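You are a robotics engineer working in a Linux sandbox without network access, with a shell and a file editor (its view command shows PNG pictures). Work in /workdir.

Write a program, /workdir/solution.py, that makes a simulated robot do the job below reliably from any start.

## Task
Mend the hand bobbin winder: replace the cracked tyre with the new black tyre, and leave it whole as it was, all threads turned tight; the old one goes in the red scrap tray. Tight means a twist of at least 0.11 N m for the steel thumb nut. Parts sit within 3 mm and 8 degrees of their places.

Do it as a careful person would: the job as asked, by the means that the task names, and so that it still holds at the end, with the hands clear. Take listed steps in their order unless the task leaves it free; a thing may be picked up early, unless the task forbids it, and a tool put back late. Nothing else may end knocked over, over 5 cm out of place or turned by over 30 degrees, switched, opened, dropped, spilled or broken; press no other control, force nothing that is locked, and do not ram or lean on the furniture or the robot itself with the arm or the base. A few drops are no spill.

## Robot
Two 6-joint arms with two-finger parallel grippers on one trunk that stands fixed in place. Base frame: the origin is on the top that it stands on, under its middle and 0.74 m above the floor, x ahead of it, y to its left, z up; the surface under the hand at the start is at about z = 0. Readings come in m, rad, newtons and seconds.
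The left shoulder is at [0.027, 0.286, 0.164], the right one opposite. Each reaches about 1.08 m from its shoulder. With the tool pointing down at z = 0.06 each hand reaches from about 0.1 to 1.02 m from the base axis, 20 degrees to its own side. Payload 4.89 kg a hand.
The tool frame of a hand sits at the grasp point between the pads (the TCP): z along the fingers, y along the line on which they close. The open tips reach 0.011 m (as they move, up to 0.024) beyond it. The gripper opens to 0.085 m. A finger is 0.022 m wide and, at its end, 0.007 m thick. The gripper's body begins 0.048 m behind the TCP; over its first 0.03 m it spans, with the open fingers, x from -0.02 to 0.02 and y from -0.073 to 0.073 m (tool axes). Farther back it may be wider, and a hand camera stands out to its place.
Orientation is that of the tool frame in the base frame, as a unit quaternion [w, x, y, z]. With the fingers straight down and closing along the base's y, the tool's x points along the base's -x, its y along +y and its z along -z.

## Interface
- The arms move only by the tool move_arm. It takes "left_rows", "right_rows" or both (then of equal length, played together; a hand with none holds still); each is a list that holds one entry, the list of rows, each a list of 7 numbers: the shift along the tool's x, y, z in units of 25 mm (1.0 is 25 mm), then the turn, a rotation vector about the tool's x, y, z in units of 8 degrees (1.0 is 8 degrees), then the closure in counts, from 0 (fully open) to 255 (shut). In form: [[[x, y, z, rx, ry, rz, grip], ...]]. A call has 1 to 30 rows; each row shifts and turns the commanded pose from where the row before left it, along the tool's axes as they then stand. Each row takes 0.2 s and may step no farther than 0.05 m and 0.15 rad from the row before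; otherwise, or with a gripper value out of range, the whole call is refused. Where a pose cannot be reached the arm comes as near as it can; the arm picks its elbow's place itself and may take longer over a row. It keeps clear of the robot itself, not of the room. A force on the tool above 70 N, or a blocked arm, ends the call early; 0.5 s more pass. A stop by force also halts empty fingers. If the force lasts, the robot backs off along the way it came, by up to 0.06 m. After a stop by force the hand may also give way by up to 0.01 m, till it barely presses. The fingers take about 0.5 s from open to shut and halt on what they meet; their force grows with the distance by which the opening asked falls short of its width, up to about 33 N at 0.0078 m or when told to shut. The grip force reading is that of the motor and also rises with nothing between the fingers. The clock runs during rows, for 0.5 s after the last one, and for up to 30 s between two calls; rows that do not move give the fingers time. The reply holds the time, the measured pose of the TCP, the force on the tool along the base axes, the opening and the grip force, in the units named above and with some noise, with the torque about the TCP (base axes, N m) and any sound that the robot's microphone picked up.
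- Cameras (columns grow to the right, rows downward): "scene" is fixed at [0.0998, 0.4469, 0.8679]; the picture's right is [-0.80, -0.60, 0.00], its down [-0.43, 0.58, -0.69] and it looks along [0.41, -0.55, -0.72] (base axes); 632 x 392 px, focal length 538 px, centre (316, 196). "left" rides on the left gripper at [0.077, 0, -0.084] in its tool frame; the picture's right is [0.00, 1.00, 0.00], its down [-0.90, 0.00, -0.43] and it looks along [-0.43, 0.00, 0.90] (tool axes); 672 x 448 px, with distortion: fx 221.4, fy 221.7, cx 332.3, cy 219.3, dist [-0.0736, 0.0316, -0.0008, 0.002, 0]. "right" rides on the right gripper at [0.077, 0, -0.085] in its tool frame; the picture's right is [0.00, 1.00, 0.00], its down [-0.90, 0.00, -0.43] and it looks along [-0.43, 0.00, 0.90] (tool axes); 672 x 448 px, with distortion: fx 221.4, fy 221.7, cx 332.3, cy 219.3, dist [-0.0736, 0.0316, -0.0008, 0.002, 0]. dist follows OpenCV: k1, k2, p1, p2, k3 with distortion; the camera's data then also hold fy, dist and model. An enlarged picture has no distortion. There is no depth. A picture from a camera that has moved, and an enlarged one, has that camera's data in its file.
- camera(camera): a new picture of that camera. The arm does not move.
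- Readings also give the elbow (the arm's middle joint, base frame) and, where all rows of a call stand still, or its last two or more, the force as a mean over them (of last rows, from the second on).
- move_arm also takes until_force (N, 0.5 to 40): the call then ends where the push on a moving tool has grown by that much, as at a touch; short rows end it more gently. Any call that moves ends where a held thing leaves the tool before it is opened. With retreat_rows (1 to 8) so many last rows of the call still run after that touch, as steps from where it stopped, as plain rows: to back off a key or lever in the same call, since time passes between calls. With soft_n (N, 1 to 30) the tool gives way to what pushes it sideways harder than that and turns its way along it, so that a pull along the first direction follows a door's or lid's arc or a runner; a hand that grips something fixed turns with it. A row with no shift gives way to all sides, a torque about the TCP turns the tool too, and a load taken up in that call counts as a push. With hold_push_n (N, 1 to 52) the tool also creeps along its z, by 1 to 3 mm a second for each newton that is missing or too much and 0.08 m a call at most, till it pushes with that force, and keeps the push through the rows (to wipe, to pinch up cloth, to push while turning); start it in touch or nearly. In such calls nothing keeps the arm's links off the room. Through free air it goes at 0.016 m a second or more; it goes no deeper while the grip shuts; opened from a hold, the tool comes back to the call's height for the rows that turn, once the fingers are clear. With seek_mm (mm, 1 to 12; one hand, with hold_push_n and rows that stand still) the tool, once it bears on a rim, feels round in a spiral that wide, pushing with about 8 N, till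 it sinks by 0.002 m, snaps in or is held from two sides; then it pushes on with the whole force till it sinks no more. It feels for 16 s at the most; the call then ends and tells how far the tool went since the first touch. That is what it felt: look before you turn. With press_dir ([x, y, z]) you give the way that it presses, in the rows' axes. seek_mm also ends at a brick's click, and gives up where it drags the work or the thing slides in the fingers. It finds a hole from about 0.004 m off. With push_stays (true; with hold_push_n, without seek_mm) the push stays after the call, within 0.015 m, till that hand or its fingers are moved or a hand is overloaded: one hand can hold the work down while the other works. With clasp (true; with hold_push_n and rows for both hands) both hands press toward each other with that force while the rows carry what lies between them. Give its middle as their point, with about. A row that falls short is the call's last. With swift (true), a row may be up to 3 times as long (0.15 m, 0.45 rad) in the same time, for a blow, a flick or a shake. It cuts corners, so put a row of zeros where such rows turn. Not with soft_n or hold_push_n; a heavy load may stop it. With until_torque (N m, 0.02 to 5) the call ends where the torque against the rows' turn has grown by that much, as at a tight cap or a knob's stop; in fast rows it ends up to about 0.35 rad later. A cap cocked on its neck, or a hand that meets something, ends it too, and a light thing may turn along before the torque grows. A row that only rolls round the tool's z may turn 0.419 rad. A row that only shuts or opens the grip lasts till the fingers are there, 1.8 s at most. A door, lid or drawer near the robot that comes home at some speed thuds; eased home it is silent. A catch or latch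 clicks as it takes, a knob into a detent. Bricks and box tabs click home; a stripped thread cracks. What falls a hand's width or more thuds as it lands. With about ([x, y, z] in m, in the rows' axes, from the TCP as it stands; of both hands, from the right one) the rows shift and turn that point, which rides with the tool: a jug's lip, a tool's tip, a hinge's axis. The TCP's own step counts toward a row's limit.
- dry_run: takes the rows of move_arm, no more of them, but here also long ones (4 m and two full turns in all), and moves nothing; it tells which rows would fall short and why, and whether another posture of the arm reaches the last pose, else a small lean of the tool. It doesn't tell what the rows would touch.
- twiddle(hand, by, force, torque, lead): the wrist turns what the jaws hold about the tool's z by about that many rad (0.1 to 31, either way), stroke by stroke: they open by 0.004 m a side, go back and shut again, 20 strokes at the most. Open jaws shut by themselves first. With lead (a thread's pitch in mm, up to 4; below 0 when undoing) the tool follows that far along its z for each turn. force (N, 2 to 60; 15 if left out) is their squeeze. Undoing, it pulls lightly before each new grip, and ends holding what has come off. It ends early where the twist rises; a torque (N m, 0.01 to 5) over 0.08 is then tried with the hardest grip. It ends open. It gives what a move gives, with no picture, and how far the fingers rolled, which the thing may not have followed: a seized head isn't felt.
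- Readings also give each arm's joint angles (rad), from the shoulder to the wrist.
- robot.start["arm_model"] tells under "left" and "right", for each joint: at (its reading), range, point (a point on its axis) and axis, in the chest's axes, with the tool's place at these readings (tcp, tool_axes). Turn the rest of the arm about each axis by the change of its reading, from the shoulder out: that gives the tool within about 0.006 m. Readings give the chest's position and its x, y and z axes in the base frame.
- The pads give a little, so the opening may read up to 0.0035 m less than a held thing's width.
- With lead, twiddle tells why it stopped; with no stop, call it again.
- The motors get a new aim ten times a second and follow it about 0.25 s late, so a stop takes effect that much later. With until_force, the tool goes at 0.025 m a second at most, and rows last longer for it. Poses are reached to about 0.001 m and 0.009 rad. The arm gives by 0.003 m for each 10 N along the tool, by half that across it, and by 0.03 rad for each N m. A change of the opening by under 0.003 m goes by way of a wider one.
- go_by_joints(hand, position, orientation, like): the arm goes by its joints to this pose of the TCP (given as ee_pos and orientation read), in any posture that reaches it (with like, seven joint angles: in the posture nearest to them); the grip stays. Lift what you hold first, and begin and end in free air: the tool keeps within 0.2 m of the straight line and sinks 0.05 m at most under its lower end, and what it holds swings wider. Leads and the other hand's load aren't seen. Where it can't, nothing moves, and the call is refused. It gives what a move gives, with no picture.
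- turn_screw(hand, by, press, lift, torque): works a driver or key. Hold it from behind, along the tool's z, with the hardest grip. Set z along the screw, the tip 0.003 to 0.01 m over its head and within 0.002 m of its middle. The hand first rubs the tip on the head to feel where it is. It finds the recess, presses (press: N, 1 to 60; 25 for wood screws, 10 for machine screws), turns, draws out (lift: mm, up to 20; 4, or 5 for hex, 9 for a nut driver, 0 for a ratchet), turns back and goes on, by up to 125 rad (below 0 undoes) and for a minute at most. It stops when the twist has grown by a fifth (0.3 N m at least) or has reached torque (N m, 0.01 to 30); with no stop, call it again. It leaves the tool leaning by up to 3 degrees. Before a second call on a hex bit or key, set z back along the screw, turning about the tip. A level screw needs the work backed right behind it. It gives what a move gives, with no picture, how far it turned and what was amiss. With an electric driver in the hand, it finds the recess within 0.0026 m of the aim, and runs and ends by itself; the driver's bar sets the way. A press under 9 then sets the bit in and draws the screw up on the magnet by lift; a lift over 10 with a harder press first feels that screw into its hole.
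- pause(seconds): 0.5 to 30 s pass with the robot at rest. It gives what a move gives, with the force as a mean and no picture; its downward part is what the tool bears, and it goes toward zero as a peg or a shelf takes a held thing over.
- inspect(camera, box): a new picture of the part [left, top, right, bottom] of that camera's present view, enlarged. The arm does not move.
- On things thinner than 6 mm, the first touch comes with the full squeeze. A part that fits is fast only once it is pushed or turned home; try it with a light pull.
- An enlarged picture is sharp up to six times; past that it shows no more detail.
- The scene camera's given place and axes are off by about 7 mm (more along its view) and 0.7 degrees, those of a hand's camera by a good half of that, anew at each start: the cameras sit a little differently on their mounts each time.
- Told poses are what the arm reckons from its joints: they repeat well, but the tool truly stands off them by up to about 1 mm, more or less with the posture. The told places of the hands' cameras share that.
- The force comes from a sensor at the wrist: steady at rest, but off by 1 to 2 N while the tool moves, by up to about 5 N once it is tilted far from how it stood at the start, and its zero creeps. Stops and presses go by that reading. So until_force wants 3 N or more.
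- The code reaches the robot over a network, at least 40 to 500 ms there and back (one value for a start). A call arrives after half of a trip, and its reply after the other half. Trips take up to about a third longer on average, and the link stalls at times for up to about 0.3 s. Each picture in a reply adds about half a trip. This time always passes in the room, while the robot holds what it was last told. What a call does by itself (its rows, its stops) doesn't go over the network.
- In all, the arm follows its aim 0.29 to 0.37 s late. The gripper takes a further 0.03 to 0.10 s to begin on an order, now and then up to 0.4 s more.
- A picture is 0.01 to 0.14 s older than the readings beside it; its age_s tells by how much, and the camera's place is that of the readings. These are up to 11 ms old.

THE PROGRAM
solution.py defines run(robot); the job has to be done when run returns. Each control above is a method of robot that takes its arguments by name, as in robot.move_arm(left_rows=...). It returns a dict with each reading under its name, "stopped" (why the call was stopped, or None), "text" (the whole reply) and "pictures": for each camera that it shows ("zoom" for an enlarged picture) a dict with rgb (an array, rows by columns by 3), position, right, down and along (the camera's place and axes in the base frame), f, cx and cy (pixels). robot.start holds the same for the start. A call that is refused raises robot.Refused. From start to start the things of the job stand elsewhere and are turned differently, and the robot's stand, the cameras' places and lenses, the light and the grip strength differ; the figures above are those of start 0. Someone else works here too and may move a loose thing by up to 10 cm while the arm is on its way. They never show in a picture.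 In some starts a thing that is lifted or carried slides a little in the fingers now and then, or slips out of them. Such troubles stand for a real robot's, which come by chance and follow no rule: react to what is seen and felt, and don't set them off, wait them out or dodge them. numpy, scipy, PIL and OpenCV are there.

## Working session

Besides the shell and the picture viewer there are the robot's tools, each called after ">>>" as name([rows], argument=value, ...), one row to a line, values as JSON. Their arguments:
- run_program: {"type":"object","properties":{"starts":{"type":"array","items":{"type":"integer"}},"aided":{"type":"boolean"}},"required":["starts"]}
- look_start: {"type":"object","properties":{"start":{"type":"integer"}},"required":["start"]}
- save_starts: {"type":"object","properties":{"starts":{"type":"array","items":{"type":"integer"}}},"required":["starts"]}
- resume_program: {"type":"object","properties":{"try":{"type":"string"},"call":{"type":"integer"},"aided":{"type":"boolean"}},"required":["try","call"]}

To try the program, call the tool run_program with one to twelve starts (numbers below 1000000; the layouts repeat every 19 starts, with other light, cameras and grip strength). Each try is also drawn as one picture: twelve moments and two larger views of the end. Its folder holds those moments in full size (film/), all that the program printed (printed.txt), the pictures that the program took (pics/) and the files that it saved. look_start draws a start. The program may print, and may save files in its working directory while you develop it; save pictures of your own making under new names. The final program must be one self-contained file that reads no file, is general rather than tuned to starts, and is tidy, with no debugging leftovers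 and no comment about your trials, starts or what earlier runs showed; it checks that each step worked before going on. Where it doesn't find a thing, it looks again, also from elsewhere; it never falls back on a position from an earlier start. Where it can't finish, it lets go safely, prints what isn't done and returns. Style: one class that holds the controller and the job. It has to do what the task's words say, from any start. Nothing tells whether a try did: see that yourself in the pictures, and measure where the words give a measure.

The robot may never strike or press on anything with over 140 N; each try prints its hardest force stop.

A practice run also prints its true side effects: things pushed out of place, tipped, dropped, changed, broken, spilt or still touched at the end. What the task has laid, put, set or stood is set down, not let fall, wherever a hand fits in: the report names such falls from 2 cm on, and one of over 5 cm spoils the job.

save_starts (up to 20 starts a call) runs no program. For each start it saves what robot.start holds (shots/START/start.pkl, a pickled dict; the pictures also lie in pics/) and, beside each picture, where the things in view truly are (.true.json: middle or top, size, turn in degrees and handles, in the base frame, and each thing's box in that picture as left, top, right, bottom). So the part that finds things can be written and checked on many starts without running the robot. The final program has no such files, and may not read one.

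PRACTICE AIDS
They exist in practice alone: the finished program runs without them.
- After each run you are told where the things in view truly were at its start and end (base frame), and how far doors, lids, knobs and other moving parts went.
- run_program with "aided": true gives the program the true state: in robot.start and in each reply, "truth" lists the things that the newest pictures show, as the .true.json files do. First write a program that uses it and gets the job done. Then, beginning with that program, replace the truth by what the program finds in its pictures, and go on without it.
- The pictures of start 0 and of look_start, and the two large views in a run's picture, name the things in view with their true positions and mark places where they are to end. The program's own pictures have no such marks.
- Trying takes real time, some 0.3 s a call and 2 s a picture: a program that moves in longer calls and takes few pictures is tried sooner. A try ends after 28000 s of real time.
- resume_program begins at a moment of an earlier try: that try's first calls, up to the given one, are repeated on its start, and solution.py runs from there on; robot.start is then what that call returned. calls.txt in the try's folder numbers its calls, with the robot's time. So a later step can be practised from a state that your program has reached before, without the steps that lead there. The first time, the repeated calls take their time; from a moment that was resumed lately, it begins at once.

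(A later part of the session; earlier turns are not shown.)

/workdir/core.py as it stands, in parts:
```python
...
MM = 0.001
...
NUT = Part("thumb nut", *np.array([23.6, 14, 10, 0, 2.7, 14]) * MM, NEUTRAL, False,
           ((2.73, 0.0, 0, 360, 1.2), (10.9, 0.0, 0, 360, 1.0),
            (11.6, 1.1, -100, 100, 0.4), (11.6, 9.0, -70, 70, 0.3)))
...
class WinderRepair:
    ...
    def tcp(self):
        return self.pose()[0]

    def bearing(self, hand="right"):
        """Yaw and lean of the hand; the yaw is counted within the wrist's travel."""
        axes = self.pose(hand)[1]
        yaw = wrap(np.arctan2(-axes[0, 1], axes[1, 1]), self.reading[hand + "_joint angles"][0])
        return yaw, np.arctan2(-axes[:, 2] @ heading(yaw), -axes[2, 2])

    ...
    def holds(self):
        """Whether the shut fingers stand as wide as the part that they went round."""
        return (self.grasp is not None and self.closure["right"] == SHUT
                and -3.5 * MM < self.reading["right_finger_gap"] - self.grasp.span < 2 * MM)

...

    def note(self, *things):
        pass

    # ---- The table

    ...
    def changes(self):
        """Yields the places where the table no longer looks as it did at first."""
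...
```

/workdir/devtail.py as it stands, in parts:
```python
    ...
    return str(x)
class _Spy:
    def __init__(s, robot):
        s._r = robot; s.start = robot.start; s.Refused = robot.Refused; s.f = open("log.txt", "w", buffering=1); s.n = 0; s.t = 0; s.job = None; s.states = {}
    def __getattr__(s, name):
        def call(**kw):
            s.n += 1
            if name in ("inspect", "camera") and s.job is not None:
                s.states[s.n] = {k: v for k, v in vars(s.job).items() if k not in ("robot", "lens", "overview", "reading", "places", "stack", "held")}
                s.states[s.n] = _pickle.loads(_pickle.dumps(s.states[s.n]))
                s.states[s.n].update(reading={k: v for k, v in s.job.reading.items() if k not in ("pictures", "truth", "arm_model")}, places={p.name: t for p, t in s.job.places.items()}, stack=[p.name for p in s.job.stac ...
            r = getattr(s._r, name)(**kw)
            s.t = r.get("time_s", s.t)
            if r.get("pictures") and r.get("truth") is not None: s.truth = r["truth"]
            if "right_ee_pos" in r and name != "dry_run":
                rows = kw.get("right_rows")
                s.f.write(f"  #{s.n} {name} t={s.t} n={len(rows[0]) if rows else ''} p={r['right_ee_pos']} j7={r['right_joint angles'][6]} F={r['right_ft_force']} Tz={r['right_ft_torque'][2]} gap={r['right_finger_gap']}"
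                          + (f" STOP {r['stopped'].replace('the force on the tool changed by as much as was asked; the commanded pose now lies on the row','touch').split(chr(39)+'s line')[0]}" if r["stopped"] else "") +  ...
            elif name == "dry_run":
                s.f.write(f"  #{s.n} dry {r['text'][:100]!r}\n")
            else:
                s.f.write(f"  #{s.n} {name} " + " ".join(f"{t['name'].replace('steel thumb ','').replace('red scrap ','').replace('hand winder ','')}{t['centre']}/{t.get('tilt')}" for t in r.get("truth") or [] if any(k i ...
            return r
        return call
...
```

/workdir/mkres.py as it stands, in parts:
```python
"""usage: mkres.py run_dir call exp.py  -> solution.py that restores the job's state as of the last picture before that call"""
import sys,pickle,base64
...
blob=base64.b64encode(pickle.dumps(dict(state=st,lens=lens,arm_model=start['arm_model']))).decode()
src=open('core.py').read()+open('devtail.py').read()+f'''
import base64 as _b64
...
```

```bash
            if any(self.see_spindle(view, others + [part], 0.015, rise) for rise in rises):
                self.stack = others + [part]
                return True
            if self.see_spindle(view, others, 0.015):
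                break
        self.stack = others
        return False

    def gauge_nut(self):
        """How far the nut stands over its seat; with that, the spindle's place is seen truly."""
        height = self.touch_nut()
        if height is None:
            raise RuntimeError("the nut was seen on the spindle but not felt there")
        rise = height - self.spindle[2]
        self.open_to(NUT.width + 0.012)
        self.see_spindle(self.zoom(self.spindle - 0.02 * UP, 0.04), self.stack, rise=rise)
        return rise

    # ---- Finding loose parts

    def best_bearing(self, part, top, axis, dislike):
        """The yaw and lean in reach that leave the hand most room round a part, or None."""
        heights, hand = self.obstacles(part), hand_points(part.width)
        padded = cv2.GaussianBlur(cv2.dilate(heights, np.ones((9, 9), np.uint8)), (0, 0), 3)
        options = grid(self.wrist_middle(top) + np.radians(np.arange(-150, 151, 10)), LEANS)
        costs = np.full(len(options), np.inf)
        for index, (yaw, lean) in enumerate(options):
            point = grasp_point(part, top, axis, yaw, lean)
            if self.elbow_has_room(point, yaw, lean):
                points = point + hand @ hand_axes(yaw, lean).T
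                clash, crowding = (np.maximum(level[cell_of(points)] - points[:, 2], 0).sum()
                                   for level in (heights, padded))
                overhang = max(self.beyond_board(points).max(), 0)
                costs[index] = (20 * clash + 0.3 * crowding + 0.2 * overhang + dislike(yaw, lean)
                                + 0.002 * abs(yaw - self.work_yaw()))
        for _ in range(min(50, np.isfinite(costs).sum())):
            yaw, lean = options[costs.argmin()]
            if self.in_reach(grasp_point(part, top, axis, yaw, lean), yaw, lean):
                self.note("bearing", part.name, top, axis, yaw, lean, costs.min(), dislike(yaw, lean))
                return yaw, lean
            costs[costs.argmin()] = np.inf
            costs += 0.1 * (options[:, 1] == lean) * np.exp(-(options[:, 0] - yaw) ** 2 / 0.3)
        return None

    def go_over(self, part, top, axis, dislike):
        """Travel to the best pose above a place; True if there is one."""
        bearing = self.best_bearing(part, top, axis, dislike)
        return bearing is not None and self.travel(grasp_point(part, top, axis, *bearing), *bearing)

    def make_ready(self, part, top, axis=UP):
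        """Bring the open hand over a part, turned as is best for taking it."""
        self.open_to(part.width + 0.014)
        return self.go_over(part, top, axis, lambda yaw, lean: (
            grasp_kind(part, axis, yaw, lean)[0]
            + sum(0.3 * np.cos(yaw - other) ** 8 for other in self.balked)))

    def see_part(self, part, guess, reach, least):
        """Look at a loose part from where the hand is; True if it lies flat near the guess."""
        view, relief = self.zoom(guess, reach + 0.02), self.relief()
        found = []
        for level in np.unique(relief[cell_of(guess + square(reach, 5 * MM))]):
            top, score = fit(view, part.edges, at_height(guess, level + part.height), reach)
            if np.abs(relief[cell_of(top + square(4 * MM, 4 * MM))] - level).min() < MM:
                found.append((score, top))
        score, top = max(found, key=lambda pair: pair[0], default=(0.0, guess))
        self.note("part", part.name, top, score)
        if score > least and self.looks_like(part, view, top):
            self.places[part] = top
            return True
        return False

    def hover_over(self, part, guess, least):
        """Go over a place, ready to grasp; True if the part is seen lying flat there."""
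        for _ in range(3):
            if not (self.make_ready(part, guess) and self.see_part(part, guess, 0.03, least)):
                return False
            if np.linalg.norm(self.places[part] - guess) < 5 * MM:
                return True
            guess = self.places[part]
        return False

    def see_lie(self, part, guess):
        """Look from three sides how a part lies near the guess; gives place and axis, or None."""
        above, views = at_height(guess, self.carry_z - part.hold), []
        self.open_to(0.045)
        for wanted in self.wrist_middle(guess) + np.array([-0.8, 0.8, 2.4]):
            if not self.go_over(part, above, UP,
                                lambda yaw, lean: 0.05 * abs(yaw - wanted) + 0.3 * abs(lean)):
                return None
            views.append(self.zoom(guess, 0.05))
        floor = cv2.erode(self.relief(), np.ones((9, 9), np.uint8))
        taken = np.array([top - 5 * MM * UP for top, radius in self.round_things(part) if radius > 6 * MM])

        def vacant(middle):
            return (middle[2] > floor[cell_of(middle)] + 2 * MM
                    and np.linalg.norm(taken - middle, axis=1).min() > 7 * MM)

        score, middle, axis = fit_pose(views, part, guess, 0.03, vacant)
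        top = middle + part.thickness / 2 * UP
        self.note("lie", part.name, middle, axis, score)
        if score < POSED or axis[2] > 0.99 and not any(self.looks_like(part, v, top) for v in views):
            return None
        return top, axis

    def changes(self):
        """Yields the places where the table no longer looks as it did at first."""
        self.open_to(0.085)
        self.travel(self.overview.tcp, 0.0, SURVEY_LEAN)
        view = self.look()
        self.spot_tray(view)
        surface = self.relief() + 8 * MM
        change = np.abs(chart(view, surface) - chart(self.overview, surface)).max(2)
        change = cv2.GaussianBlur(np.minimum(change, 0.3), (0, 0), 3)
        for top in self.places.values():
            paint_disc(change, top, 0.02, 0)
        for _ in range(6):
            cell = np.unravel_index(change.argmax(), CHART_SHAPE)
            place = at_height(CHART_POINTS[cell], surface[cell])
            self.note("change", place, change[cell])
            if change[cell] < 0.1:
                return
            paint_disc(change, place, 0.03, 0)
            yield place

    def sightings(self, part, middle, reach):
        """The likeliest places of a flat part within a wide view, with their scores."""
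        view, relief, found = self.zoom(middle, reach + 0.01), self.relief(), []
        for tile in middle + square(reach, 0.04):
            tops = tile + square(0.02, MM)
            tops[:, 2] = relief[cell_of(tops)] + part.height
            pixel = project(view, tops.mean(0))
            if np.all(pixel > -40) and np.all(pixel < np.array(view.colour.shape[1::-1]) + 40):
                scores = support(view, part.edges, tops, 0.7 * MM)
                found.append((scores.max(), tops[scores.argmax()]))
        return [(score, top) for score, top in found if score > 0.6 * SEEN]

    def scan(self, part):
        """Search the whole board from high up; yields the places worth a close look."""
        along = heading(self.board.angle)
        tried = [top for top, _ in self.round_things(part)]
        for shift in (0.0, 0.12, -0.12):
            stand = self.board.middle + shift * along
            stand[0] = max(stand[0] + 0.05, SURVEY_PLACES[0][0])
            self.open_to(0.085)
            self.travel(at_height(stand, SURVEY_HEIGHT - 0.04), 0.0, SURVEY_LEAN)
            found = []
            for tile in (-0.25, 0.0, 0.25):
                found += self.sightings(part, at_height(self.board.middle + tile * along, self.board_z), 0.16)
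            found.sort(key=lambda pair: -pair[0])
            self.note("sightings", part.name, [(round(s, 2), t.round(3)) for s, t in found[:4]])
            for _, top in found[:8]:
                if np.linalg.norm((np.array(tried) - top)[:, :2], axis=1).min() > 0.018:
                    tried.append(top)
                    yield top

    def likely_places(self, part):
        if part in self.places:
            yield self.places.pop(part)
        if NUT not in self.stack:
            yield from self.changes()
            yield self.spindle - 0.02 * UP
        yield from self.scan(part)

    def find(self, part):
        """Bring the hand over a loose part, searching for it and laying it flat if need be."""
        for _ in range(2 * TRIES):
            for guess in self.likely_places(part):
                if self.hover_over(part, guess, FLAT):
                    return
                lie = self.see_lie(part, guess)
                if lie is not None:
                    break
            else:
                raise RuntimeError(f"the {part.name} was not found within reach")
            top, axis = lie
            if axis[2] > 0.99 and self.hover_over(part, top, SEEN):
                return
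            self.places[part] = top
            if self.make_ready(part, top, axis) and self.lift(part, top, axis):
                self.lay_down_held()
        raise RuntimeError(f"the {part.name} could not be laid flat")

    # ---- Handling parts

    def reach_round(self, part, top, axis=UP):
        """Feel down round a part with open fingers; True if they got deep enough."""
        yaw, lean = self.bearing()
        point = grasp_point(part, top, axis, yaw, lean)
        if not self.settle(at_height(point, self.carry_z - 3 * MM)):
            return False
        self.feel(point[2], 4 * MM, 5)
        tcp, axes = self.pose()
        _, span, level = grasp_kind(part, axis, yaw, lean)
        self.grasp = SimpleNamespace(part=part, span=span, level=level, awry=axis[2] < 1,
                                     top=axes.T @ (top - tcp) * (1, 0, 1))
        self.note("round", part.name, (tcp - point) / MM, span, level)
        return tcp[2] < point[2] + 3 * MM + sag(part, axis)

    def twiddle(self, **options):
        """Turn the nut between the fingers until the wrist has a reason to stop; gives that."""
        self.closure["right"] = None
        for _ in range(6):
            self.reading = self.robot.twiddle(hand="right", force=30, **options)
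            reason = self.reading["stopped"] or ""
            if reason:
                break
        if "still held" in reason:
            self.set_fingers(SHUT)
        else:
            self.open_to(NUT.width + 0.012)
        return reason

    def lift(self, part, top, axis=UP):
        """Take the part that the hand is over, unscrewing it if need be; True if it is held."""
        if self.reach_round(part, top, axis):
            if part == NUT and part in self.stack:
                self.twiddle(by=-31, lead=-PITCH)
            else:
                self.set_fingers(SHUT)
        if self.holds() and self.feel(self.carry_z + sag(part, axis), 5 * MM, 10) and self.holds():
            self.stack = [other for other in self.stack if other != part]
            self.places.pop(part, None)
            self.balked = []
            return True
        if part not in self.stack and not (self.grasp and self.reading["right_finger_gap"] < 3 * MM):
            self.balked.append(self.bearing()[0])
        self.open_to(part.width + 0.014)
        return False

    def fetch(self, part):
        """Get a part into the fingers, from the spindle or from where it lies; True if held."""
        if self.holds():
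            return True
        if part not in self.places and self.check_spindle(part):
            rise = self.gauge_nut() if part == NUT else 0.0
            return self.lift(part, self.spindle - (part.seat - rise) * UP)
        self.find(part)
        return self.lift(part, self.places[part])

    def free_spot(self, part):
        """A place on the board near the spindle with room all round."""
        free = np.uint8(self.obstacles(part) < self.board_z + 3 * MM)
        for spot in self.blocked:
            paint_disc(free, spot, 0.02, 0)
        spots = at_height(self.spindle, self.board_z) + square(0.2, 0.01)
        room = np.minimum(cv2.distanceTransform(free, cv2.DIST_L2, 5)[cell_of(spots)] * CELL,
                          -self.beyond_board(spots) - 0.02)
        near = spots - self.spindle + 0.1 * heading(self.facing)
        cost = np.linalg.norm(near[:, :2], axis=1) + 10 * np.maximum(0.05 - room, 0)
        ranked = spots[np.argsort(cost)[:200:5]]
        return next((spot for spot in ranked if self.in_reach(spot + 0.02 * UP, self.work_yaw(), 0.0)),
                    ranked[0])

    def set_down(self, spot):
        """Stand the held part on a place and let go; True if it is seen lying flat there."""
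        part, level = self.grasp.part, self.grasp.level
        top, slack = spot + part.height * UP, 0.02 if self.grasp.awry else 8 * MM
        if not (self.go_over(part, top, UP, lambda yaw, lean: abs(lean - level)) and self.holds()):
            return False
        point = grasp_point(part, top, UP, *self.bearing())
        if not self.move(point + (slack + 5 * MM) * UP):
            return False
        self.feel(point[2] - 0.012, 2 * MM, 3.5)
        self.note("set down", part.name, (self.tcp - point) / MM)
        if self.holds() and self.tcp[2] > point[2] + slack:
            self.blocked.append(spot)
            return False
        self.open_to(part.width + 0.012)
        self.places[part] = top
        self.move(at_height(self.tcp, point[2] + 0.04))
        return self.see_part(part, top, 0.012, SEEN)

    def lay_down_held(self):
        """If a part is still in the fingers, stand it on the board, or else right where it is."""
        for _ in range(TRIES):
            if self.holds():
                self.set_down(self.free_spot(self.grasp.part))
        if self.holds():
            self.feel(self.board_z, 3 * MM, 4)
            self.open_to(self.grasp.span + 0.012)

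    def lay_aside(self, part):
        for _ in range(TRIES):
            if self.fetch(part) and self.set_down(self.free_spot(part)):
                return
        raise RuntimeError(f"the {part.name} could not be laid aside")

    def in_tray(self, part):
        """Whether the part was last seen on the tray's floor."""
        sides = np.array([heading(self.tray.angle), heading(self.tray.angle + np.pi / 2)])
        offset = np.abs(sides @ (self.places[part] - self.tray.middle))
        return np.all(offset < (np.array(TRAY_SIZE) - part.width) / 2)

    def find_tray(self):
        """Look at the tray from close by, and survey the table if it is not where it was."""
        self.travel(at_height(self.tray.middle + 0.055 * heading(0.0), self.carry_z), 0.0)
        if not self.spot_tray(self.look()) and self.survey() is None:
            raise RuntimeError("the tray was not found again")

    def scrap(self, part):
        for _ in range(TRIES):
            if self.fetch(part):
                self.find_tray()
                spot = at_height(self.tray.middle, self.board_z + TRAY_FLOOR)
                if self.holds() and self.set_down(spot) and self.in_tray(part):
                    return
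        raise RuntimeError(f"the {part.name} could not be laid in the tray")

    def see_in_hand(self, view):
        """The held part's offset from the TCP, or None if it has slid or tipped in the fingers."""
        tcp, axes = self.pose()
        expected = tcp + axes @ self.grasp.top
        found = []
        for tilt in np.radians((0, -5, 5, -10, 10, -17, 17)):
            axis = -axes @ [np.sin(tilt), 0.0, np.cos(tilt)]
            found.append((*fit(view, self.grasp.part.edges, expected, 4 * MM, axis=axis), tilt))
        _, score, tilt = max(found, key=lambda item: item[1] - 0.2 * abs(item[2]))
        level = found[0][0]
        self.note("in hand", self.grasp.part.name, self.grasp.top / MM, axes.T @ (level - expected) / MM, np.degrees(tilt), np.array([f[1] for f in found]))
        if score < 0.7 * SEEN or abs(tilt) > 0.1 or np.linalg.norm(level - expected) > 2 * MM:
            return None
        return level - tcp

    def thread_on(self, part):
        """Lower the held part over the spindle; True if it went down to where it belongs."""
        yaw = self.work_yaw()
        beside = self.spindle + (CARRY + 8 * MM) * UP + 0.015 * heading(yaw)
        if abs(self.grasp.level) > 0.1 or not (self.travel(beside, yaw) and self.holds()):
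            return False
        view = self.zoom(self.spindle, 0.042)
        offset = self.see_in_hand(view)
        if not self.see_spindle(view, self.stack) or offset is None:
            return False
        aim = self.spindle - offset
        if part == NEW_TYRE:
            aim -= 0.3 * MM * heading(self.facing)
        seated = aim[2] - part.seat + (NUT_RISE - MM if part == NUT else 0.0)
        if not self.settle(aim + (part.height - TIP_DEPTH + 2.5 * MM) * UP):
            return False
        # A firm push lets the chamfers centre the part; where it bears on a rim, it feels round.
        for _ in range(3):
            self.feel(seated + 1.5 * MM, 1.5 * MM, 10)
            self.note("pushed", part.name, (self.tcp - at_height(aim, seated)) / MM)
            if self.tcp[2] < seated + 2.5 * MM or not self.holds():
                break
            self.play([[0] * 6 + [SHUT]] * 5, hold_push_n=8, seek_mm=2.5)
            if self.tcp[2] < seated + 2.5 * MM or not self.holds():
                break
        else:
            return False
        self.feel(seated - 2 * MM, MM, 3.5)
        self.note("threaded", part.name, (self.tcp - at_height(aim, seated)) / MM)
        return True

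    def put_on(self, part):
        for _ in range(TRIES + 2):
            if not self.fetch(part):
                continue
            if not self.thread_on(part):
                self.lay_down_held()
            if self.check_spindle(part):
                return
        raise RuntimeError(f"the {part.name} could not be put on the spindle")

    def tighten(self):
        """Turn the nut down until the twist has risen and it is felt to sit on the bobbin."""
        twisted = False
        for _ in range(TRIES):
            if twisted:              # it bound too high up, so it is started afresh
                self.lay_aside(NUT)
            if NUT not in self.stack:
                self.put_on(NUT)
            rise = self.gauge_nut()
            twisted = (self.reach_round(NUT, self.spindle + rise * UP)
                       and "torque asked for" in self.twiddle(by=31, lead=PITCH, torque=TIGHT))
            if self.check_spindle(NUT) and twisted and self.gauge_nut() < 1.5 * MM:
                return
        raise RuntimeError("the nut did not come tight")

    # ---- The job

    def withdraw(self):
        """Set down what is held and take the hand up and clear."""
        self.lay_down_held()
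        if self.tcp[2] < 0.25 and self.spindle is not None:
            self.travel(at_height(self.spindle, 0.25), self.work_yaw())

    def run(self):
        steps = [("take the left hand aside", self.clear_the_way),
                 ("find the winder and the tray", self.look_round),
                 ("line up the camera", self.calibrate),
                 ("find the new tyre", lambda: self.find(NEW_TYRE)),
                 ("take off the nut", lambda: self.lay_aside(NUT)),
                 ("take off the bobbin", lambda: self.lay_aside(BOBBIN)),
                 ("take off the flange", lambda: self.lay_aside(FLANGE)),
                 ("lay the cracked tyre in the tray", lambda: self.scrap(OLD_TYRE)),
                 ("put on the new tyre", lambda: self.put_on(NEW_TYRE)),
                 ("put back the flange", lambda: self.put_on(FLANGE)),
                 ("put back the bobbin", lambda: self.put_on(BOBBIN)),
                 ("put back the nut", lambda: self.put_on(NUT)),
                 ("tighten the nut", self.tighten)]
        try:
            while steps:
                steps[0][1]()
                steps.pop(0)
            print("The winder is mended.")
        except (RuntimeError, self.robot.Refused) as trouble:
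            print(f"Stopped: {trouble}. Not done: {', '.join(name for name, _ in steps)}.")
        self.withdraw()


def run(robot):
    WinderRepair(robot).run()
E
python3 -c "import core; print(core.NUT)"; wc -l core.py
cat > t19.py <<'E'
import sys,time
from odd import *
from multiprocessing import Pool
cv2.setNumThreads(1)
R=load(); np.set_printoptions(precision=2,suppress=True)
def job(r):
    J=C.WinderRepair.__new__(C.WinderRepair); vars(J).update(r['state']); J.places={PARTS[k]:v for k,v in r['places'].items() if k!=r['part']}
    J.stack=[PARTS[k] for k in r['stack'] if k!=r['part']]; J.shoulder=np.array([0.027,-0.286,0.164]); J.balked=[]
    J.in_reach=lambda *a: True; J.open_to=lambda g: None; J.travel=lambda *a: True
    return J
def one(i):
    r=R[i]; part=PARTS[r['part']]; vs=[view(d) for d in r['views']]
    if len(vs)<3: return None
    rng=np.random.default_rng(i); c=np.array(r['T']['centre']); J=job(r); it=iter(vs); J.zoom=lambda *a: next(it)
    guess=c+rng.uniform(-1,1,3)*(0.015,0.015,0.012); notes=[]; J.note=lambda *a: notes.append(a)
    t0=time.time(); lie=J.see_lie(part,guess); dt=time.time()-t0
    _,_,m,a,s=[n for n in notes if n[0]=='lie'][0]
    out=f"{i:2d} {part.name:12s} s={s:.2f} "
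    e=(m-(0.002*a if part==C.NUT else 0)-c)*1000
    tilt=np.degrees(np.arccos(a[2])); T=r['T']['tilt']
    if part!=C.NUT: T=min(T,180-T)
    out+=f"tilt {tilt:.0f}/{T} {dt:.0f}s "+(f'BAD {e} ' if np.linalg.norm(e)>2.5 or abs(tilt-T)>10 else '')
    if lie is None: return out+'NONE'
    top,axis=lie; J.make_ready(part,top,axis); _,_,_,_,yaw,lean,cost,dis=notes[-1]
    pts=C.grasp_point(part,top,axis,yaw,lean)+C.hand_points(part.width)@C.hand_axes(yaw,lean).T
    pen=np.maximum(J.obstacles(part)[C.cell_of(pts)]-pts[:,2],0)*1000
    k=C.grasp_kind(part,axis,yaw,lean)
    return out+f"yaw {yaw:.2f} lean {lean} cost {cost:.2f} dis {dis:.2f} span {k[1]*1000:.0f} level {k[2]:.2f} pen {pen.max():.0f}/{pen.sum():.0f}"
if __name__=='__main__':
    idx=[i for i,r in enumerate(R) if r['odd'] or 'nut' in r['part'] or 'tyre' in r['part'] or i%4==0]
    for o in sorted((o for o in Pool(2).map(one,idx,1) if o),key=lambda o:o[3:15]): print(o)
E
time python3 t19.py
```

```text
Part(name='thumb nut', width=np.float64(0.023600000000000003), height=np.float64(0.014), thickness=np.float64(0.01), seat=np.float64(0.0), bore=np.float64(0.0027), hold=np.float64(0.014), tint=(-0.04, 0.06), mottled=False, edges=((2.73, 0.0, 0, 360, 1.2), (10.9, 0.0, 0, 360, 1.0), (11.6, 1.1, -100, 100, 0.4), (11.6, 9.0, -70, 70, 0.3)))
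1137 core.py
 2 bobbin       s=0.48 tilt 90/90 4s yaw -0.25 lean -0.55 cost 0.33 dis 0.30 span 20 level 1.01 pen 0/0
 8 bobbin       s=0.49 tilt 90/90 4s yaw 2.78 lean 0.8 cost 0.27 dis 0.26 span 20 level -0.76 pen 0/0
18 bobbin       s=0.39 tilt 89/90 5s yaw 0.21 lean 0.8 cost 0.42 dis 0.30 span 20 level -0.76 pen 5/5
27 bobbin       s=0.46 tilt 89/90 5s yaw 2.78 lean 0.55 cost 0.31 dis 0.31 span 20 level -1.01 pen 0/0
48 bobbin       s=0.50 tilt 90/90 5s yaw -0.00 lean 0.8 cost 0.25 dis 0.23 span 20 level -0.77 pen 0/0
55 bobbin       s=0.50 tilt 89/90 4s yaw -3.09 lean 0.8 cost 0.24 dis 0.23 span 20 level -0.76 pen 0/0
62 bobbin       s=0.41 tilt 90/90 5s yaw 0.21 lean -0.55 cost 0.35 dis 0.31 span 20 level 1.02 pen 1/1
69 bobbin       s=0.46 tilt 90/90 5s yaw -1.74 lean 0.8 cost 0.25 dis 0.23 span 20 level -0.77 pen 1/1
76 bobbin       s=0.50 tilt 90/90 6s yaw -1.63 lean 0.8 cost 0.25 dis 0.25 span 20 level -0.77 pen 0/0
 4 cracked tyre s=0.47 tilt 16/16 4s yaw 1.59 lean 0.27 cost 0.00 dis 0.00 span 32 level -0.01 pen 0/0
14 cracked tyre s=0.39 tilt 1/0 4s yaw 3.04 lean 0.0 cost 0.00 dis 0.00 span 32 level -0.00 pen 0/0
40 cracked tyre s=0.39 tilt 34/37 4s yaw 2.36 lean -0.55 cost 0.07 dis 0.05 span 32 level 0.02 pen 0/0
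58 cracked tyre s=0.46 tilt 12/13 4s yaw 0.21 lean -0.27 cost 0.04 dis 0.03 span 32 level -0.07 pen 0/0
64 cracked tyre s=0.40 tilt 2/0 4s yaw 1.94 lean 0.0 cost 0.01 dis 0.01 span 32 level 0.01 pen 0/0
65 cracked tyre s=0.44 tilt 11/13 4s yaw 1.44 lean 0.27 cost 0.02 dis 0.02 span 32 level 0.08 pen 0/0
73 cracked tyre s=0.48 tilt 20/21 4s yaw 0.46 lean 0.27 cost 0.10 dis 0.08 span 32 level -0.02 pen 0/0
78 cracked tyre s=0.38 tilt 52/54 5s yaw 1.43 lean 0.8 cost 0.04 dis 0.04 span 32 level -0.11 pen 0/0
12 flange       s=0.52 tilt 2/0 4s yaw 0.78 lean 0.0 cost 0.01 dis 0.01 span 26 level 0.03 pen 0/0
20 flange       s=0.51 tilt 2/0 4s yaw 1.14 lean 0.0 cost 0.01 dis 0.01 span 26 level -0.03 pen 0/0
28 flange       s=0.63 tilt 2/0 4s yaw 1.97 lean 0.0 cost 0.01 dis 0.00 span 26 level -0.01 pen 0/0
36 flange       s=0.57 tilt 3/0 4s yaw 1.50 lean 0.0 cost 0.00 dis 0.00 span 26 level 0.00 pen 0/0
51 flange       s=0.52 tilt 58/58 4s yaw -1.55 lean 0.8 cost 0.07 dis 0.06 span 26 level -0.20 pen 0/0
56 flange       s=0.61 tilt 2/0 4s yaw 1.67 lean 0.0 cost 0.02 dis 0.01 span 26 level 0.03 pen 0/0
57 flange       s=0.61 tilt 13/14 4s yaw 1.69 lean 0.27 cost 0.01 dis 0.01 span 26 level 0.04 pen 0/0
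63 flange       s=0.56 tilt 13/13 4s yaw 1.61 lean 0.27 cost 0.01 dis 0.01 span 26 level 0.05 pen 0/0
72 flange       s=0.55 tilt 11/12 4s yaw 1.38 lean 0.27 cost 0.02 dis 0.02 span 26 level 0.07 pen 0/0
77 flange       s=0.51 tilt 9/10 4s yaw 1.42 lean -0.27 cost 0.05 dis 0.04 span 26 level -0.12 pen 0/0
 5 new tyre     s=0.54 tilt 72/71 4s yaw -0.93 lean 0.8 cost 0.15 dis 0.14 span 32 level -0.46 pen 0/0
15 new tyre     s=0.45 tilt 2/0 3s yaw 1.64 lean 0.0 cost 0.02 dis 0.01 span 32 level 0.03 pen 0/0
16 new tyre     s=0.49 tilt 15/17 3s yaw 1.97 lean 0.27 cost 0.04 dis 0.02 span 32 level 0.02 pen 0/0
41 new tyre     s=0.51 tilt 2/0 3s yaw 1.52 lean 0.0 cost 0.01 dis 0.00 span 32 level -0.01 pen 0/0
42 new tyre     s=0.55 tilt 26/27 4s yaw 2.05 lean -0.55 cost 0.03 dis 0.03 span 32 level -0.10 pen 0/0
52 new tyre     s=0.57 tilt 15/16 3s yaw 1.04 lean -0.27 cost 0.01 dis 0.00 span 32 level -0.02 pen 0/0
59 new tyre     s=0.67 tilt 47/47 3s yaw -2.08 lean 0.8 cost 0.03 dis 0.01 span 32 level -0.02 pen 0/0
66 new tyre     s=0.47 tilt 26/28 4s yaw 2.03 lean -0.55 cost 0.03 dis 0.03 span 32 level -0.09 pen 0/0
74 new tyre     s=0.52 tilt 45/45 4s yaw -1.52 lean 0.8 cost 0.02 dis 0.01 span 32 level 0.02 pen 0/0
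 0 thumb nut    s=0.50 tilt 2/0 8s yaw 1.60 lean 0.0 cost 0.01 dis 0.01 span 24 level 0.03 pen 0/0
 1 thumb nut    s=0.32 tilt 176/180 8s yaw -0.08 lean 0.8 cost 0.80 dis 0.70 span 24 level -2.31 pen 1/5
 6 thumb nut    s=0.45 tilt 41/42 8s yaw -1.46 lean 0.8 cost 0.04 dis 0.03 span 24 level 0.09 pen 0/0
17 thumb nut    s=0.32 tilt 89/90 9s yaw -1.28 lean 0.8 cost 0.24 dis 0.23 span 24 level -0.75 pen 0/0
21 thumb nut    s=0.50 tilt 3/0 8s yaw 1.97 lean 0.0 cost 0.01 dis 0.01 span 24 level -0.00 pen 0/0
22 thumb nut    s=0.51 tilt 3/0 8s yaw 1.32 lean 0.0 cost 0.02 dis 0.02 span 24 level -0.04 pen 0/0
23 thumb nut    s=0.51 tilt 1/0 8s yaw 1.44 lean 0.0 cost 0.01 dis 0.00 span 24 level -0.02 pen 0/0
24 thumb nut    s=0.52 tilt 3/0 8s yaw 0.99 lean 0.0 cost 0.01 dis 0.01 span 24 level -0.03 pen 0/0
25 thumb nut    s=0.50 tilt 41/41 8s yaw -2.31 lean 0.8 cost 0.04 dis 0.03 span 24 level 0.08 pen 0/0
32 thumb nut    s=0.44 tilt 40/39 8s yaw 2.02 lean 0.8 cost 0.03 dis 0.03 span 24 level 0.10 pen 0/0
43 thumb nut    s=0.48 tilt 2/0 8s yaw 0.95 lean 0.0 cost 0.01 dis 0.01 span 24 level -0.03 pen 0/0
44 thumb nut    s=0.32 tilt 178/180 8s yaw 0.18 lean 0.55 cost 0.85 dis 0.77 span 24 level -2.56 pen 1/3
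53 thumb nut    s=0.50 tilt 1/0 8s yaw 0.85 lean 0.0 cost 0.01 dis 0.00 span 24 level -0.01 pen 0/0
54 thumb nut    s=0.34 tilt 90/90 9s yaw -2.30 lean 0.8 cost 0.25 dis 0.24 span 24 level -0.77 pen 0/0
60 thumb nut    s=0.49 tilt 2/0 9s yaw 1.34 lean 0.0 cost 0.01 dis 0.01 span 24 level 0.03 pen 0/0
61 thumb nut    s=0.42 tilt 178/180 8s yaw -0.23 lean 0.8 cost 0.76 dis 0.69 span 24 level -2.30 pen 1/3
67 thumb nut    s=0.49 tilt 4/0 10s yaw 0.25 lean 0.0 cost 0.01 dis 0.01 span 24 level 0.00 pen 0/0
68 thumb nut    s=0.45 tilt 179/180 9s yaw -1.10 lean 0.8 cost 0.78 dis 0.70 span 24 level -2.33 pen 1/4
75 thumb nut    s=0.42 tilt 92/90 10s yaw -1.64 lean 0.8 cost 0.25 dis 0.24 span 24 level -0.81 pen 0/0
real	2m38.342s
user	4m52.607s
sys	0m19.108s
```

```bash
cd /workdir && python3 - <<'E'
s=open('core.py').read()
s=s.replace("""                                   for level in (heights, padded))""","""                                   for level in (heights - 2.5 * MM, padded))""")
s=s.replace("""        if part not in self.stack and not (self.grasp and self.reading["right_finger_gap"] < 3 * MM):
            self.balked.append(self.bearing()[0])
""","""        self.balked.append(self.bearing()[0])
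""")
s=s.replace("""        if NUT not in self.stack:
            yield from self.changes()""","""        if NUT not in self.stack:    # the work has begun, so the part may have fallen
            yield from self.changes()""")
open('core.py','w').write(s)
d=open('devtail.py').read()
d=d.replace('''if k not in ("robot", "lens", "overview", "reading", "places", "stack", "held")}''','''if k not in ("robot", "lens", "overview", "reading", "places", "stack", "grasp")}''')
d=d.replace(''', held=s.job.held and s.job.held.name)''',''', grasp=s.job.grasp and dict(vars(s.job.grasp), part=s.job.grasp.part.name))''')
d=d.replace('''            r = getattr(s._r, name)(**kw)
''','''            J = s.job
            if INJECT and name == "move_arm" and list(kw) == ["right_rows"] and J.holds() and not J.grasp.awry and J.tcp[2] > J.carry_z - 0.005:
                rows = [list(r) for r in kw["right_rows"][0]]; nm = J.grasp.part.name
                if np.linalg.norm(np.sum(rows, 0)[:2]) > 0.8 and len(rows) < 22 and s.drops.get(nm, 0) < 2 and s.rng.random() < INJECT:
                    s.drops[nm] = s.drops.get(nm, 0) + 1; k = int(s.rng.integers(len(rows)))
                    rows += [[0] * 6 + [255] for _ in range(6)]
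                    for r in rows[k:k + 3]: r[6] = 120
                    kw["right_rows"] = [rows]; s.f.write(f"INJECT {nm} row {k}/{len(rows) - 6}\\n")
            r = getattr(s._r, name)(**kw)
''')
d=d.replace("s.states = {}\n","s.states = {}; s.drops = {}; s.rng = np.random.default_rng(int(robot.start['pictures']['right']['rgb'].sum()) % 100000)\n")
d=d.replace("class _Spy:","INJECT = 0.0\nclass _Spy:")
open('devtail.py','w').write(d)
E
cat > build.sh <<'E'
#!/bin/sh
# build.sh dev [inject] | final
cd /workdir
if [ "$1" = final ]; then python3 strip.py; else cat core.py devtail.py | sed "s/^INJECT = 0.0/INJECT = ${2:-0.0}/" > solution.py; fi
python3 -c "import ast;ast.parse(open('solution.py').read())" && wc -l solution.py
E
cat > strip.py <<'E'
import re
s=open('core.py').read()
s=s.replace('''    def note(self, *things):
        pass

''','')
s=''.join(l for l in s.splitlines(True) if not l.strip().startswith('self.note('))
assert 'note(' not in s
open('solution.py','w').write(s)
E
chmod +x build.sh; ./build.sh dev 0.5
```

```text
1187 solution.py
```

>>> run_program(starts=[0,1,2,3,9,17], aided=true)

```text
start 0: the program ran to its end; ended at 1783 s after 2953 calls; force stops 1, the hardest at 71 N; side effects: tee yellow was pushed out of place; picture: runs/016_start0/film.png
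truly, at the start (base frame, m): drive wheel middle [0.373, 0.03, 0.054], turned -90.0 degrees; black tyre middle [0.356, -0.264, 0.014], turned -54.0 degrees; brass flange middle [0.373, -0.036, 0.05], turned -90.0 degrees; teal bobbin middle [0.373, -0.036, 0.059], turned -90.0 degrees; axle cap middle [0.373, 0.03, 0.058], turned -90.0 degrees; steel thumb nut middle [0.373, -0.036, 0.073], turned -90.0 degrees; cracked tyre middle [0.373, -0.037, 0.04], turned -90.0 degrees; scrap top [0.393, 0.24, 0.013], turned -90.0 degrees; hand winder leaflet middle [0.641, 0.0, 0.133], turned -90.0 degrees; red scrap tray middle [0.393, 0.24, 0.02], turned -90.0 degrees; pink baby t-shirt middle [0.427, -0.497, 0.033], its own corners (two of the hem, then the upper outer ends) [[0.461, -0.473, 0.007], [0.477, -0.539, 0.002], [0.463, -0.559, 0.001], [0.359, -0.442, 0.001]], the middle of its top edge [0.447, -0.535, 0.041], 21% lying open; hand winder base middle [0.373, 0.0, 0.043], turned -90.0 degrees; cream project board middle [0.373, 0.0, 0.005], turned -90.0 degrees
truly, at the end (base frame, m): drive wheel middle [0.373, 0.03, 0.054], turned -90.0 degrees; winder pulley middle [0.372, -0.037, 0.038], turned -90.0 degrees; black tyre middle [0.372, -0.038, 0.04], turned -63.0 degrees; brass flange middle [0.431, -0.155, 0.013], turned -96.0 degrees; teal bobbin middle [0.312, -0.157, 0.015], turned -74.0 degrees; axle cap middle [0.373, 0.029, 0.058], turned -90.0 degrees; steel thumb nut middle [0.373, -0.146, 0.016], turned -89.0 degrees; cracked tyre middle [0.394, 0.241, 0.018], turned -20.0 degrees; scrap top [0.393, 0.24, 0.013], turned -90.0 degrees; hand winder base middle [0.372, -0.001, 0.043], turned -91.0 degrees; cream project board middle [0.373, 0.0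, 0.005], turned -90.0 degrees; red scrap tray middle [0.393, 0.24, 0.02], turned -90.0 degrees
Stopped: the flange could not be laid flat. Not done: put back the flange, put back the bobbin, put back the nut, tighten the nut.

start 1: the program ran to its end; ended at 1624 s after 893 calls; force stops 6, the hardest at 106 N; side effects: none; picture: runs/016_start1/film.png
truly, at the start (base frame, m): drive wheel middle [0.323, 0.08, 0.054], turned -90.0 degrees; black tyre middle [0.238, -0.21, 0.014], turned 125.0 degrees; brass flange middle [0.323, 0.014, 0.05], turned -90.0 degrees; teal bobbin middle [0.323, 0.014, 0.059], turned -90.0 degrees; axle cap middle [0.323, 0.08, 0.058], turned -90.0 degrees; steel thumb nut middle [0.323, 0.014, 0.073], turned -90.0 degrees; cracked tyre middle [0.323, 0.013, 0.04], turned -90.0 degrees; scrap top [0.343, 0.29, 0.013], turned -90.0 degrees; hand winder leaflet middle [0.591, 0.05, 0.133], turned -90.0 degrees; yellow baby t-shirt middle [0.376, 0.554, 0.032], its own corners (two of the hem, then the upper outer ends) [[0.429, 0.588, 0.002], [0.393, 0.563, 0.002], [0.301, 0.603, 0.006], [0.422, 0.464, 0.001]], the middle of its top edge [0.3, 0.506, 0.008], 24% lying open; hand winder base middle [0.323, 0.05, 0.043], turned -90.0 degrees; cream project board middle [0.323, 0.05, 0.005], turned -90.0 degrees; red scrap tray middle [0.343, 0.29, 0.02], turned -90.0 degrees; pink baby t-shirt middle [0.377, -0.447, 0.033], its own corners (two of the hem, then the upper outer ends) [[0.411, -0.423, 0.007], [0.427, -0.489, 0.002], [0.413, -0.509, 0.001], [0.309, -0.392, 0.001]], the middle of its top edge [0.397, -0.485, 0.041], 21% lying open
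truly, at the end (base frame, m): drive wheel middle [0.322, 0.079, 0.054], turned -91.0 degrees; winder pulley middle [0.322, 0.012, 0.038], turned -91.0 degrees; black tyre middle [0.275, -0.101, 0.02], turned 122.0 degrees; brass flange middle [0.261, -0.108, 0.013], turned 2.0 degrees; teal bobbin middle [0.381, -0.107, 0.015], turned -97.0 degrees; axle cap middle [0.322, 0.079, 0.058], turned -91.0 degrees; steel thumb nut middle [0.323, -0.095, 0.016], turned -103.0 degrees; cracked tyre middle [0.341, 0.29, 0.018], turned 63.0 degrees; scrap top [0.343, 0.29, 0.013], turned -90.0 degrees; hand winder base middle [0.322, 0.049, 0.043], turned -91.0 degrees; cream project board middle [0.323, 0.05, 0.005], turned -90.0 degrees
Stopped: the new tyre was not found within reach. Not done: put on the new tyre, put back the flange, put back the bobbin, put back the nut, tighten the nut.

start 2: the program ran to its end; ended at 987 s after 462 calls; force stops 2, the hardest at 95 N; side effects: none; picture: runs/016_start2/film.png
truly, at the start (base frame, m): drive wheel middle [0.323, 0.13, 0.054], turned -90.0 degrees; black tyre middle [0.277, -0.038, 0.014], turned -34.0 degrees; brass flange middle [0.323, 0.064, 0.05], turned -90.0 degrees; teal bobbin middle [0.323, 0.064, 0.059], turned -90.0 degrees; axle cap middle [0.323, 0.13, 0.058], turned -90.0 degrees; steel thumb nut middle [0.323, 0.064, 0.073], turned -90.0 degrees; cracked tyre middle [0.323, 0.063, 0.04], turned -90.0 degrees; scrap top [0.343, 0.34, 0.013], turned -90.0 degrees; hand winder leaflet middle [0.591, 0.1, 0.133], turned -90.0 degrees; hand winder base middle [0.323, 0.1, 0.043], turned -90.0 degrees; cream project board middle [0.323, 0.1, 0.005], turned -90.0 degrees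; yellow baby t-shirt middle [0.376, 0.604, 0.032], its own corners (two of the hem, then the upper outer ends) [[0.429, 0.638, 0.002], [0.393, 0.613, 0.002], [0.301, 0.653, 0.006], [0.422, 0.514, 0.001]], the middle of its top edge [0.3, 0.556, 0.008], 24% lying open; red scrap tray middle [0.343, 0.34, 0.02], turned -90.0 degrees
truly, at the end (base frame, m): drive wheel middle [0.322, 0.129, 0.054], turned -91.0 degrees; black tyre middle [0.321, 0.062, 0.04], turned -28.0 degrees; brass flange middle [0.321, 0.063, 0.05], turned -91.0 degrees; teal bobbin middle [0.321, 0.063, 0.059], turned -91.0 degrees; axle cap middle [0.322, 0.129, 0.058], turned -91.0 degrees; steel thumb nut middle [0.321, 0.062, 0.073], turned -107.0 degrees; cracked tyre middle [0.342, 0.34, 0.018], turned -41.0 degrees; scrap top [0.343, 0.34, 0.013], turned -90.0 degrees; hand winder base middle [0.322, 0.099, 0.043], turned -91.0 degrees; cream project board middle [0.323, 0.1, 0.005], turned -90.0 degrees; hand winder leaflet middle [0.603, 0.115, 0.133], turned -90.0 degrees; red scrap tray middle [0.343, 0.34, 0.02], turned -90.0 degrees
The winder is mended.

start 3: the program ran to its end; ended at 809 s after 293 calls; force stops 0; side effects: none; picture: runs/016_start3/film.png
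truly, at the start (base frame, m): drive wheel middle [0.373, -0.07, 0.054], turned -90.0 degrees; black tyre middle [0.27, -0.102, 0.014], turned 64.0 degrees; brass flange middle [0.373, -0.136, 0.05], turned -90.0 degrees; teal bobbin middle [0.373, -0.136, 0.059], turned -90.0 degrees; axle cap middle [0.373, -0.07, 0.058], turned -90.0 degrees; steel thumb nut middle [0.373, -0.136, 0.073], turned -90.0 degrees; cracked tyre middle [0.373, -0.136, 0.04], turned -90.0 degrees; scrap top [0.393, 0.14, 0.013], turned -90.0 degrees; pink baby t-shirt middle [0.427, -0.596, 0.033], its own corners (two of the hem, then the upper outer ends) [[0.462, -0.573, 0.007], [0.478, -0.638, 0.002], [0.463, -0.659, 0.001], [0.359, -0.542, 0.001]], the middle of its top edge [0.447, -0.634, 0.041], 21% lying open; red scrap tray middle [0.393, 0.14, 0.02], turned -90.0 degrees; hand winder leaflet middle [0.641, -0.1, 0.133], turned -90.0 degrees; hand winder base middle [0.373, -0.1, 0.043], turned -90.0 degrees; yellow baby t-shirt middle [0.426, 0.405, 0.032], its own corners (two of the hem, then the upper outer ends) [[0.478, 0.438, 0.002], [0.443, 0.413, 0.002], [0.35, 0.453, 0.006], [0.471, 0.314, 0.001]], the middle of its top edge [0.35, 0.356, 0.008], 24% lying open; cream project board middle [0.373, -0.1, 0.005], turned -90.0 degrees
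truly, at the end (base frame, m): drive wheel middle [0.372, -0.071, 0.054], turned -91.0 degrees; black tyre middle [0.371, -0.137, 0.04], turned 9.0 degrees; brass flange middle [0.371, -0.138, 0.05], turned -89.0 degrees; teal bobbin middle [0.371, -0.137, 0.059], turned -92.0 degrees; axle cap middle [0.372, -0.071, 0.058], turned -91.0 degrees; steel thumb nut middle [0.371, -0.137, 0.073], turned -100.0 degrees; cracked tyre middle [0.389, 0.143, 0.018], turned 138.0 degrees; scrap top [0.389, 0.144, 0.013], turned -94.0 degrees; hand winder base middle [0.372, -0.101, 0.043], turned -91.0 degrees; cream project board middle [0.373, -0.1, 0.005], turned -90.0 degrees; hand winder leaflet middle [0.641, -0.1, 0.133], turned -90.0 degrees; red scrap tray middle [0.389, 0.144, 0.02], turned -94.0 degrees
The winder is mended.

start 9: the program ran to its end; ended at 3107 s after 1777 calls; force stops 40, the hardest at 131 N; side effects: none; picture: runs/016_start9/film.png
truly, at the start (base frame, m): drive wheel middle [0.273, 0.03, 0.054], turned -90.0 degrees; black tyre middle [0.195, -0.272, 0.014], turned 45.0 degrees; brass flange middle [0.273, -0.036, 0.05], turned -90.0 degrees; teal bobbin middle [0.273, -0.036, 0.059], turned -90.0 degrees; axle cap middle [0.273, 0.03, 0.058], turned -90.0 degrees; steel thumb nut middle [0.273, -0.036, 0.073], turned -90.0 degrees; cracked tyre middle [0.273, -0.037, 0.04], turned -90.0 degrees; scrap top [0.293, 0.24, 0.013], turned -90.0 degrees; hand winder leaflet middle [0.541, 0.0, 0.133], turned -90.0 degrees; hand winder base middle [0.273, 0.0, 0.043], turned -90.0 degrees; cream project board middle [0.273, 0.0, 0.005], turned -90.0 degrees; pink baby t-shirt middle [0.327, -0.497, 0.033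], its own corners (two of the hem, then the upper outer ends) [[0.361, -0.473, 0.007], [0.377, -0.539, 0.002], [0.363, -0.559, 0.001], [0.259, -0.442, 0.001]], the middle of its top edge [0.347, -0.535, 0.041], 21% lying open; red scrap tray middle [0.293, 0.24, 0.02], turned -90.0 degrees
truly, at the end (base frame, m): drive wheel middle [0.272, 0.029, 0.054], turned -91.0 degrees; black tyre middle [0.271, -0.038, 0.04], turned 79.0 degrees; brass flange middle [0.271, -0.038, 0.05], turned 163.0 degrees; teal bobbin middle [0.271, -0.038, 0.059], turned -42.0 degrees; axle cap middle [0.272, 0.029, 0.058], turned -91.0 degrees; steel thumb nut middle [0.271, -0.038, 0.073], turned -105.0 degrees; cracked tyre middle [0.293, 0.239, 0.018], turned -57.0 degrees; scrap top [0.293, 0.24, 0.013], turned -90.0 degrees; hand winder base middle [0.272, -0.001, 0.043], turned -91.0 degrees; cream project board middle [0.273, 0.0, 0.005], turned -90.0 degrees; hand winder leaflet middle [0.553, 0.035, 0.133], turned -90.0 degrees; red scrap tray middle [0.293, 0.24, 0.02], turned -90.0 degrees
The winder is mended.

start 17: the program ran to its end; ended at 2310 s after 1160 calls; force stops 0; side effects: none; picture: runs/016_start17/film.png
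truly, at the start (base frame, m): drive wheel middle [0.323, -0.07, 0.054], turned -90.0 degrees; winder pulley middle [0.323, -0.136, 0.038], turned -90.0 degrees; black tyre middle [0.283, -0.371, 0.014], turned -40.0 degrees; brass flange middle [0.323, -0.136, 0.05], turned -90.0 degrees; teal bobbin middle [0.323, -0.136, 0.059], turned -90.0 degrees; axle cap middle [0.323, -0.07, 0.058], turned -90.0 degrees; steel thumb nut middle [0.323, -0.136, 0.073], turned -90.0 degrees; cracked tyre middle [0.323, -0.136, 0.04], turned -90.0 degrees; scrap top [0.343, 0.14, 0.013], turned -90.0 degrees; hand winder leaflet middle [0.591, -0.1, 0.133], turned -90.0 degrees; pink baby t-shirt middle [0.377, -0.596, 0.033], its own corners (two of the hem, then the upper outer ends) [[0.412, -0.573, 0.007], [0.428, -0.638, 0.002], [0.413, -0.659, 0.001], [0.309, -0.542, 0.001]], the middle of its top edge [0.397, -0.634, 0.041], 21% lying open; red scrap tray middle [0.343, 0.14, 0.02], turned -90.0 degrees; hand winder base middle [0.323, -0.1, 0.043], turned -90.0 degrees; cream project board middle [0.323, -0.1, 0.005], turned -90.0 degrees
truly, at the end (base frame, m): drive wheel middle [0.314, -0.091, 0.054], turned -109.0 degrees; black tyre middle [0.283, -0.372, 0.014], turned -40.0 degrees; brass flange middle [0.32, -0.157, 0.05], turned -168.0 degrees; teal bobbin middle [0.27, -0.273, 0.015], turned 80.0 degrees; axle cap middle [0.315, -0.091, 0.058], turned -86.0 degrees; steel thumb nut middle [0.323, -0.247, 0.016], turned -90.0 degrees; cracked tyre middle [0.321, -0.157, 0.04], turned -165.0 degrees; scrap top [0.343, 0.139, 0.013], turned -90.0 degrees; hand winder base middle [0.317, -0.121, 0.043], turned -85.0 degrees; cream project board middle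 [0.323, -0.101, 0.005], turned -90.0 degrees; hand winder leaflet middle [0.591, -0.1, 0.133], turned -90.0 degrees; red scrap tray middle [0.343, 0.139, 0.02], turned -90.0 degrees
Stopped: the bobbin could not be laid flat. Not done: take off the bobbin, take off the flange, lay the cracked tyre in the tray, put on the new tyre, put back the flange, put back the bobbin, put back the nut, tighten the nut.
```

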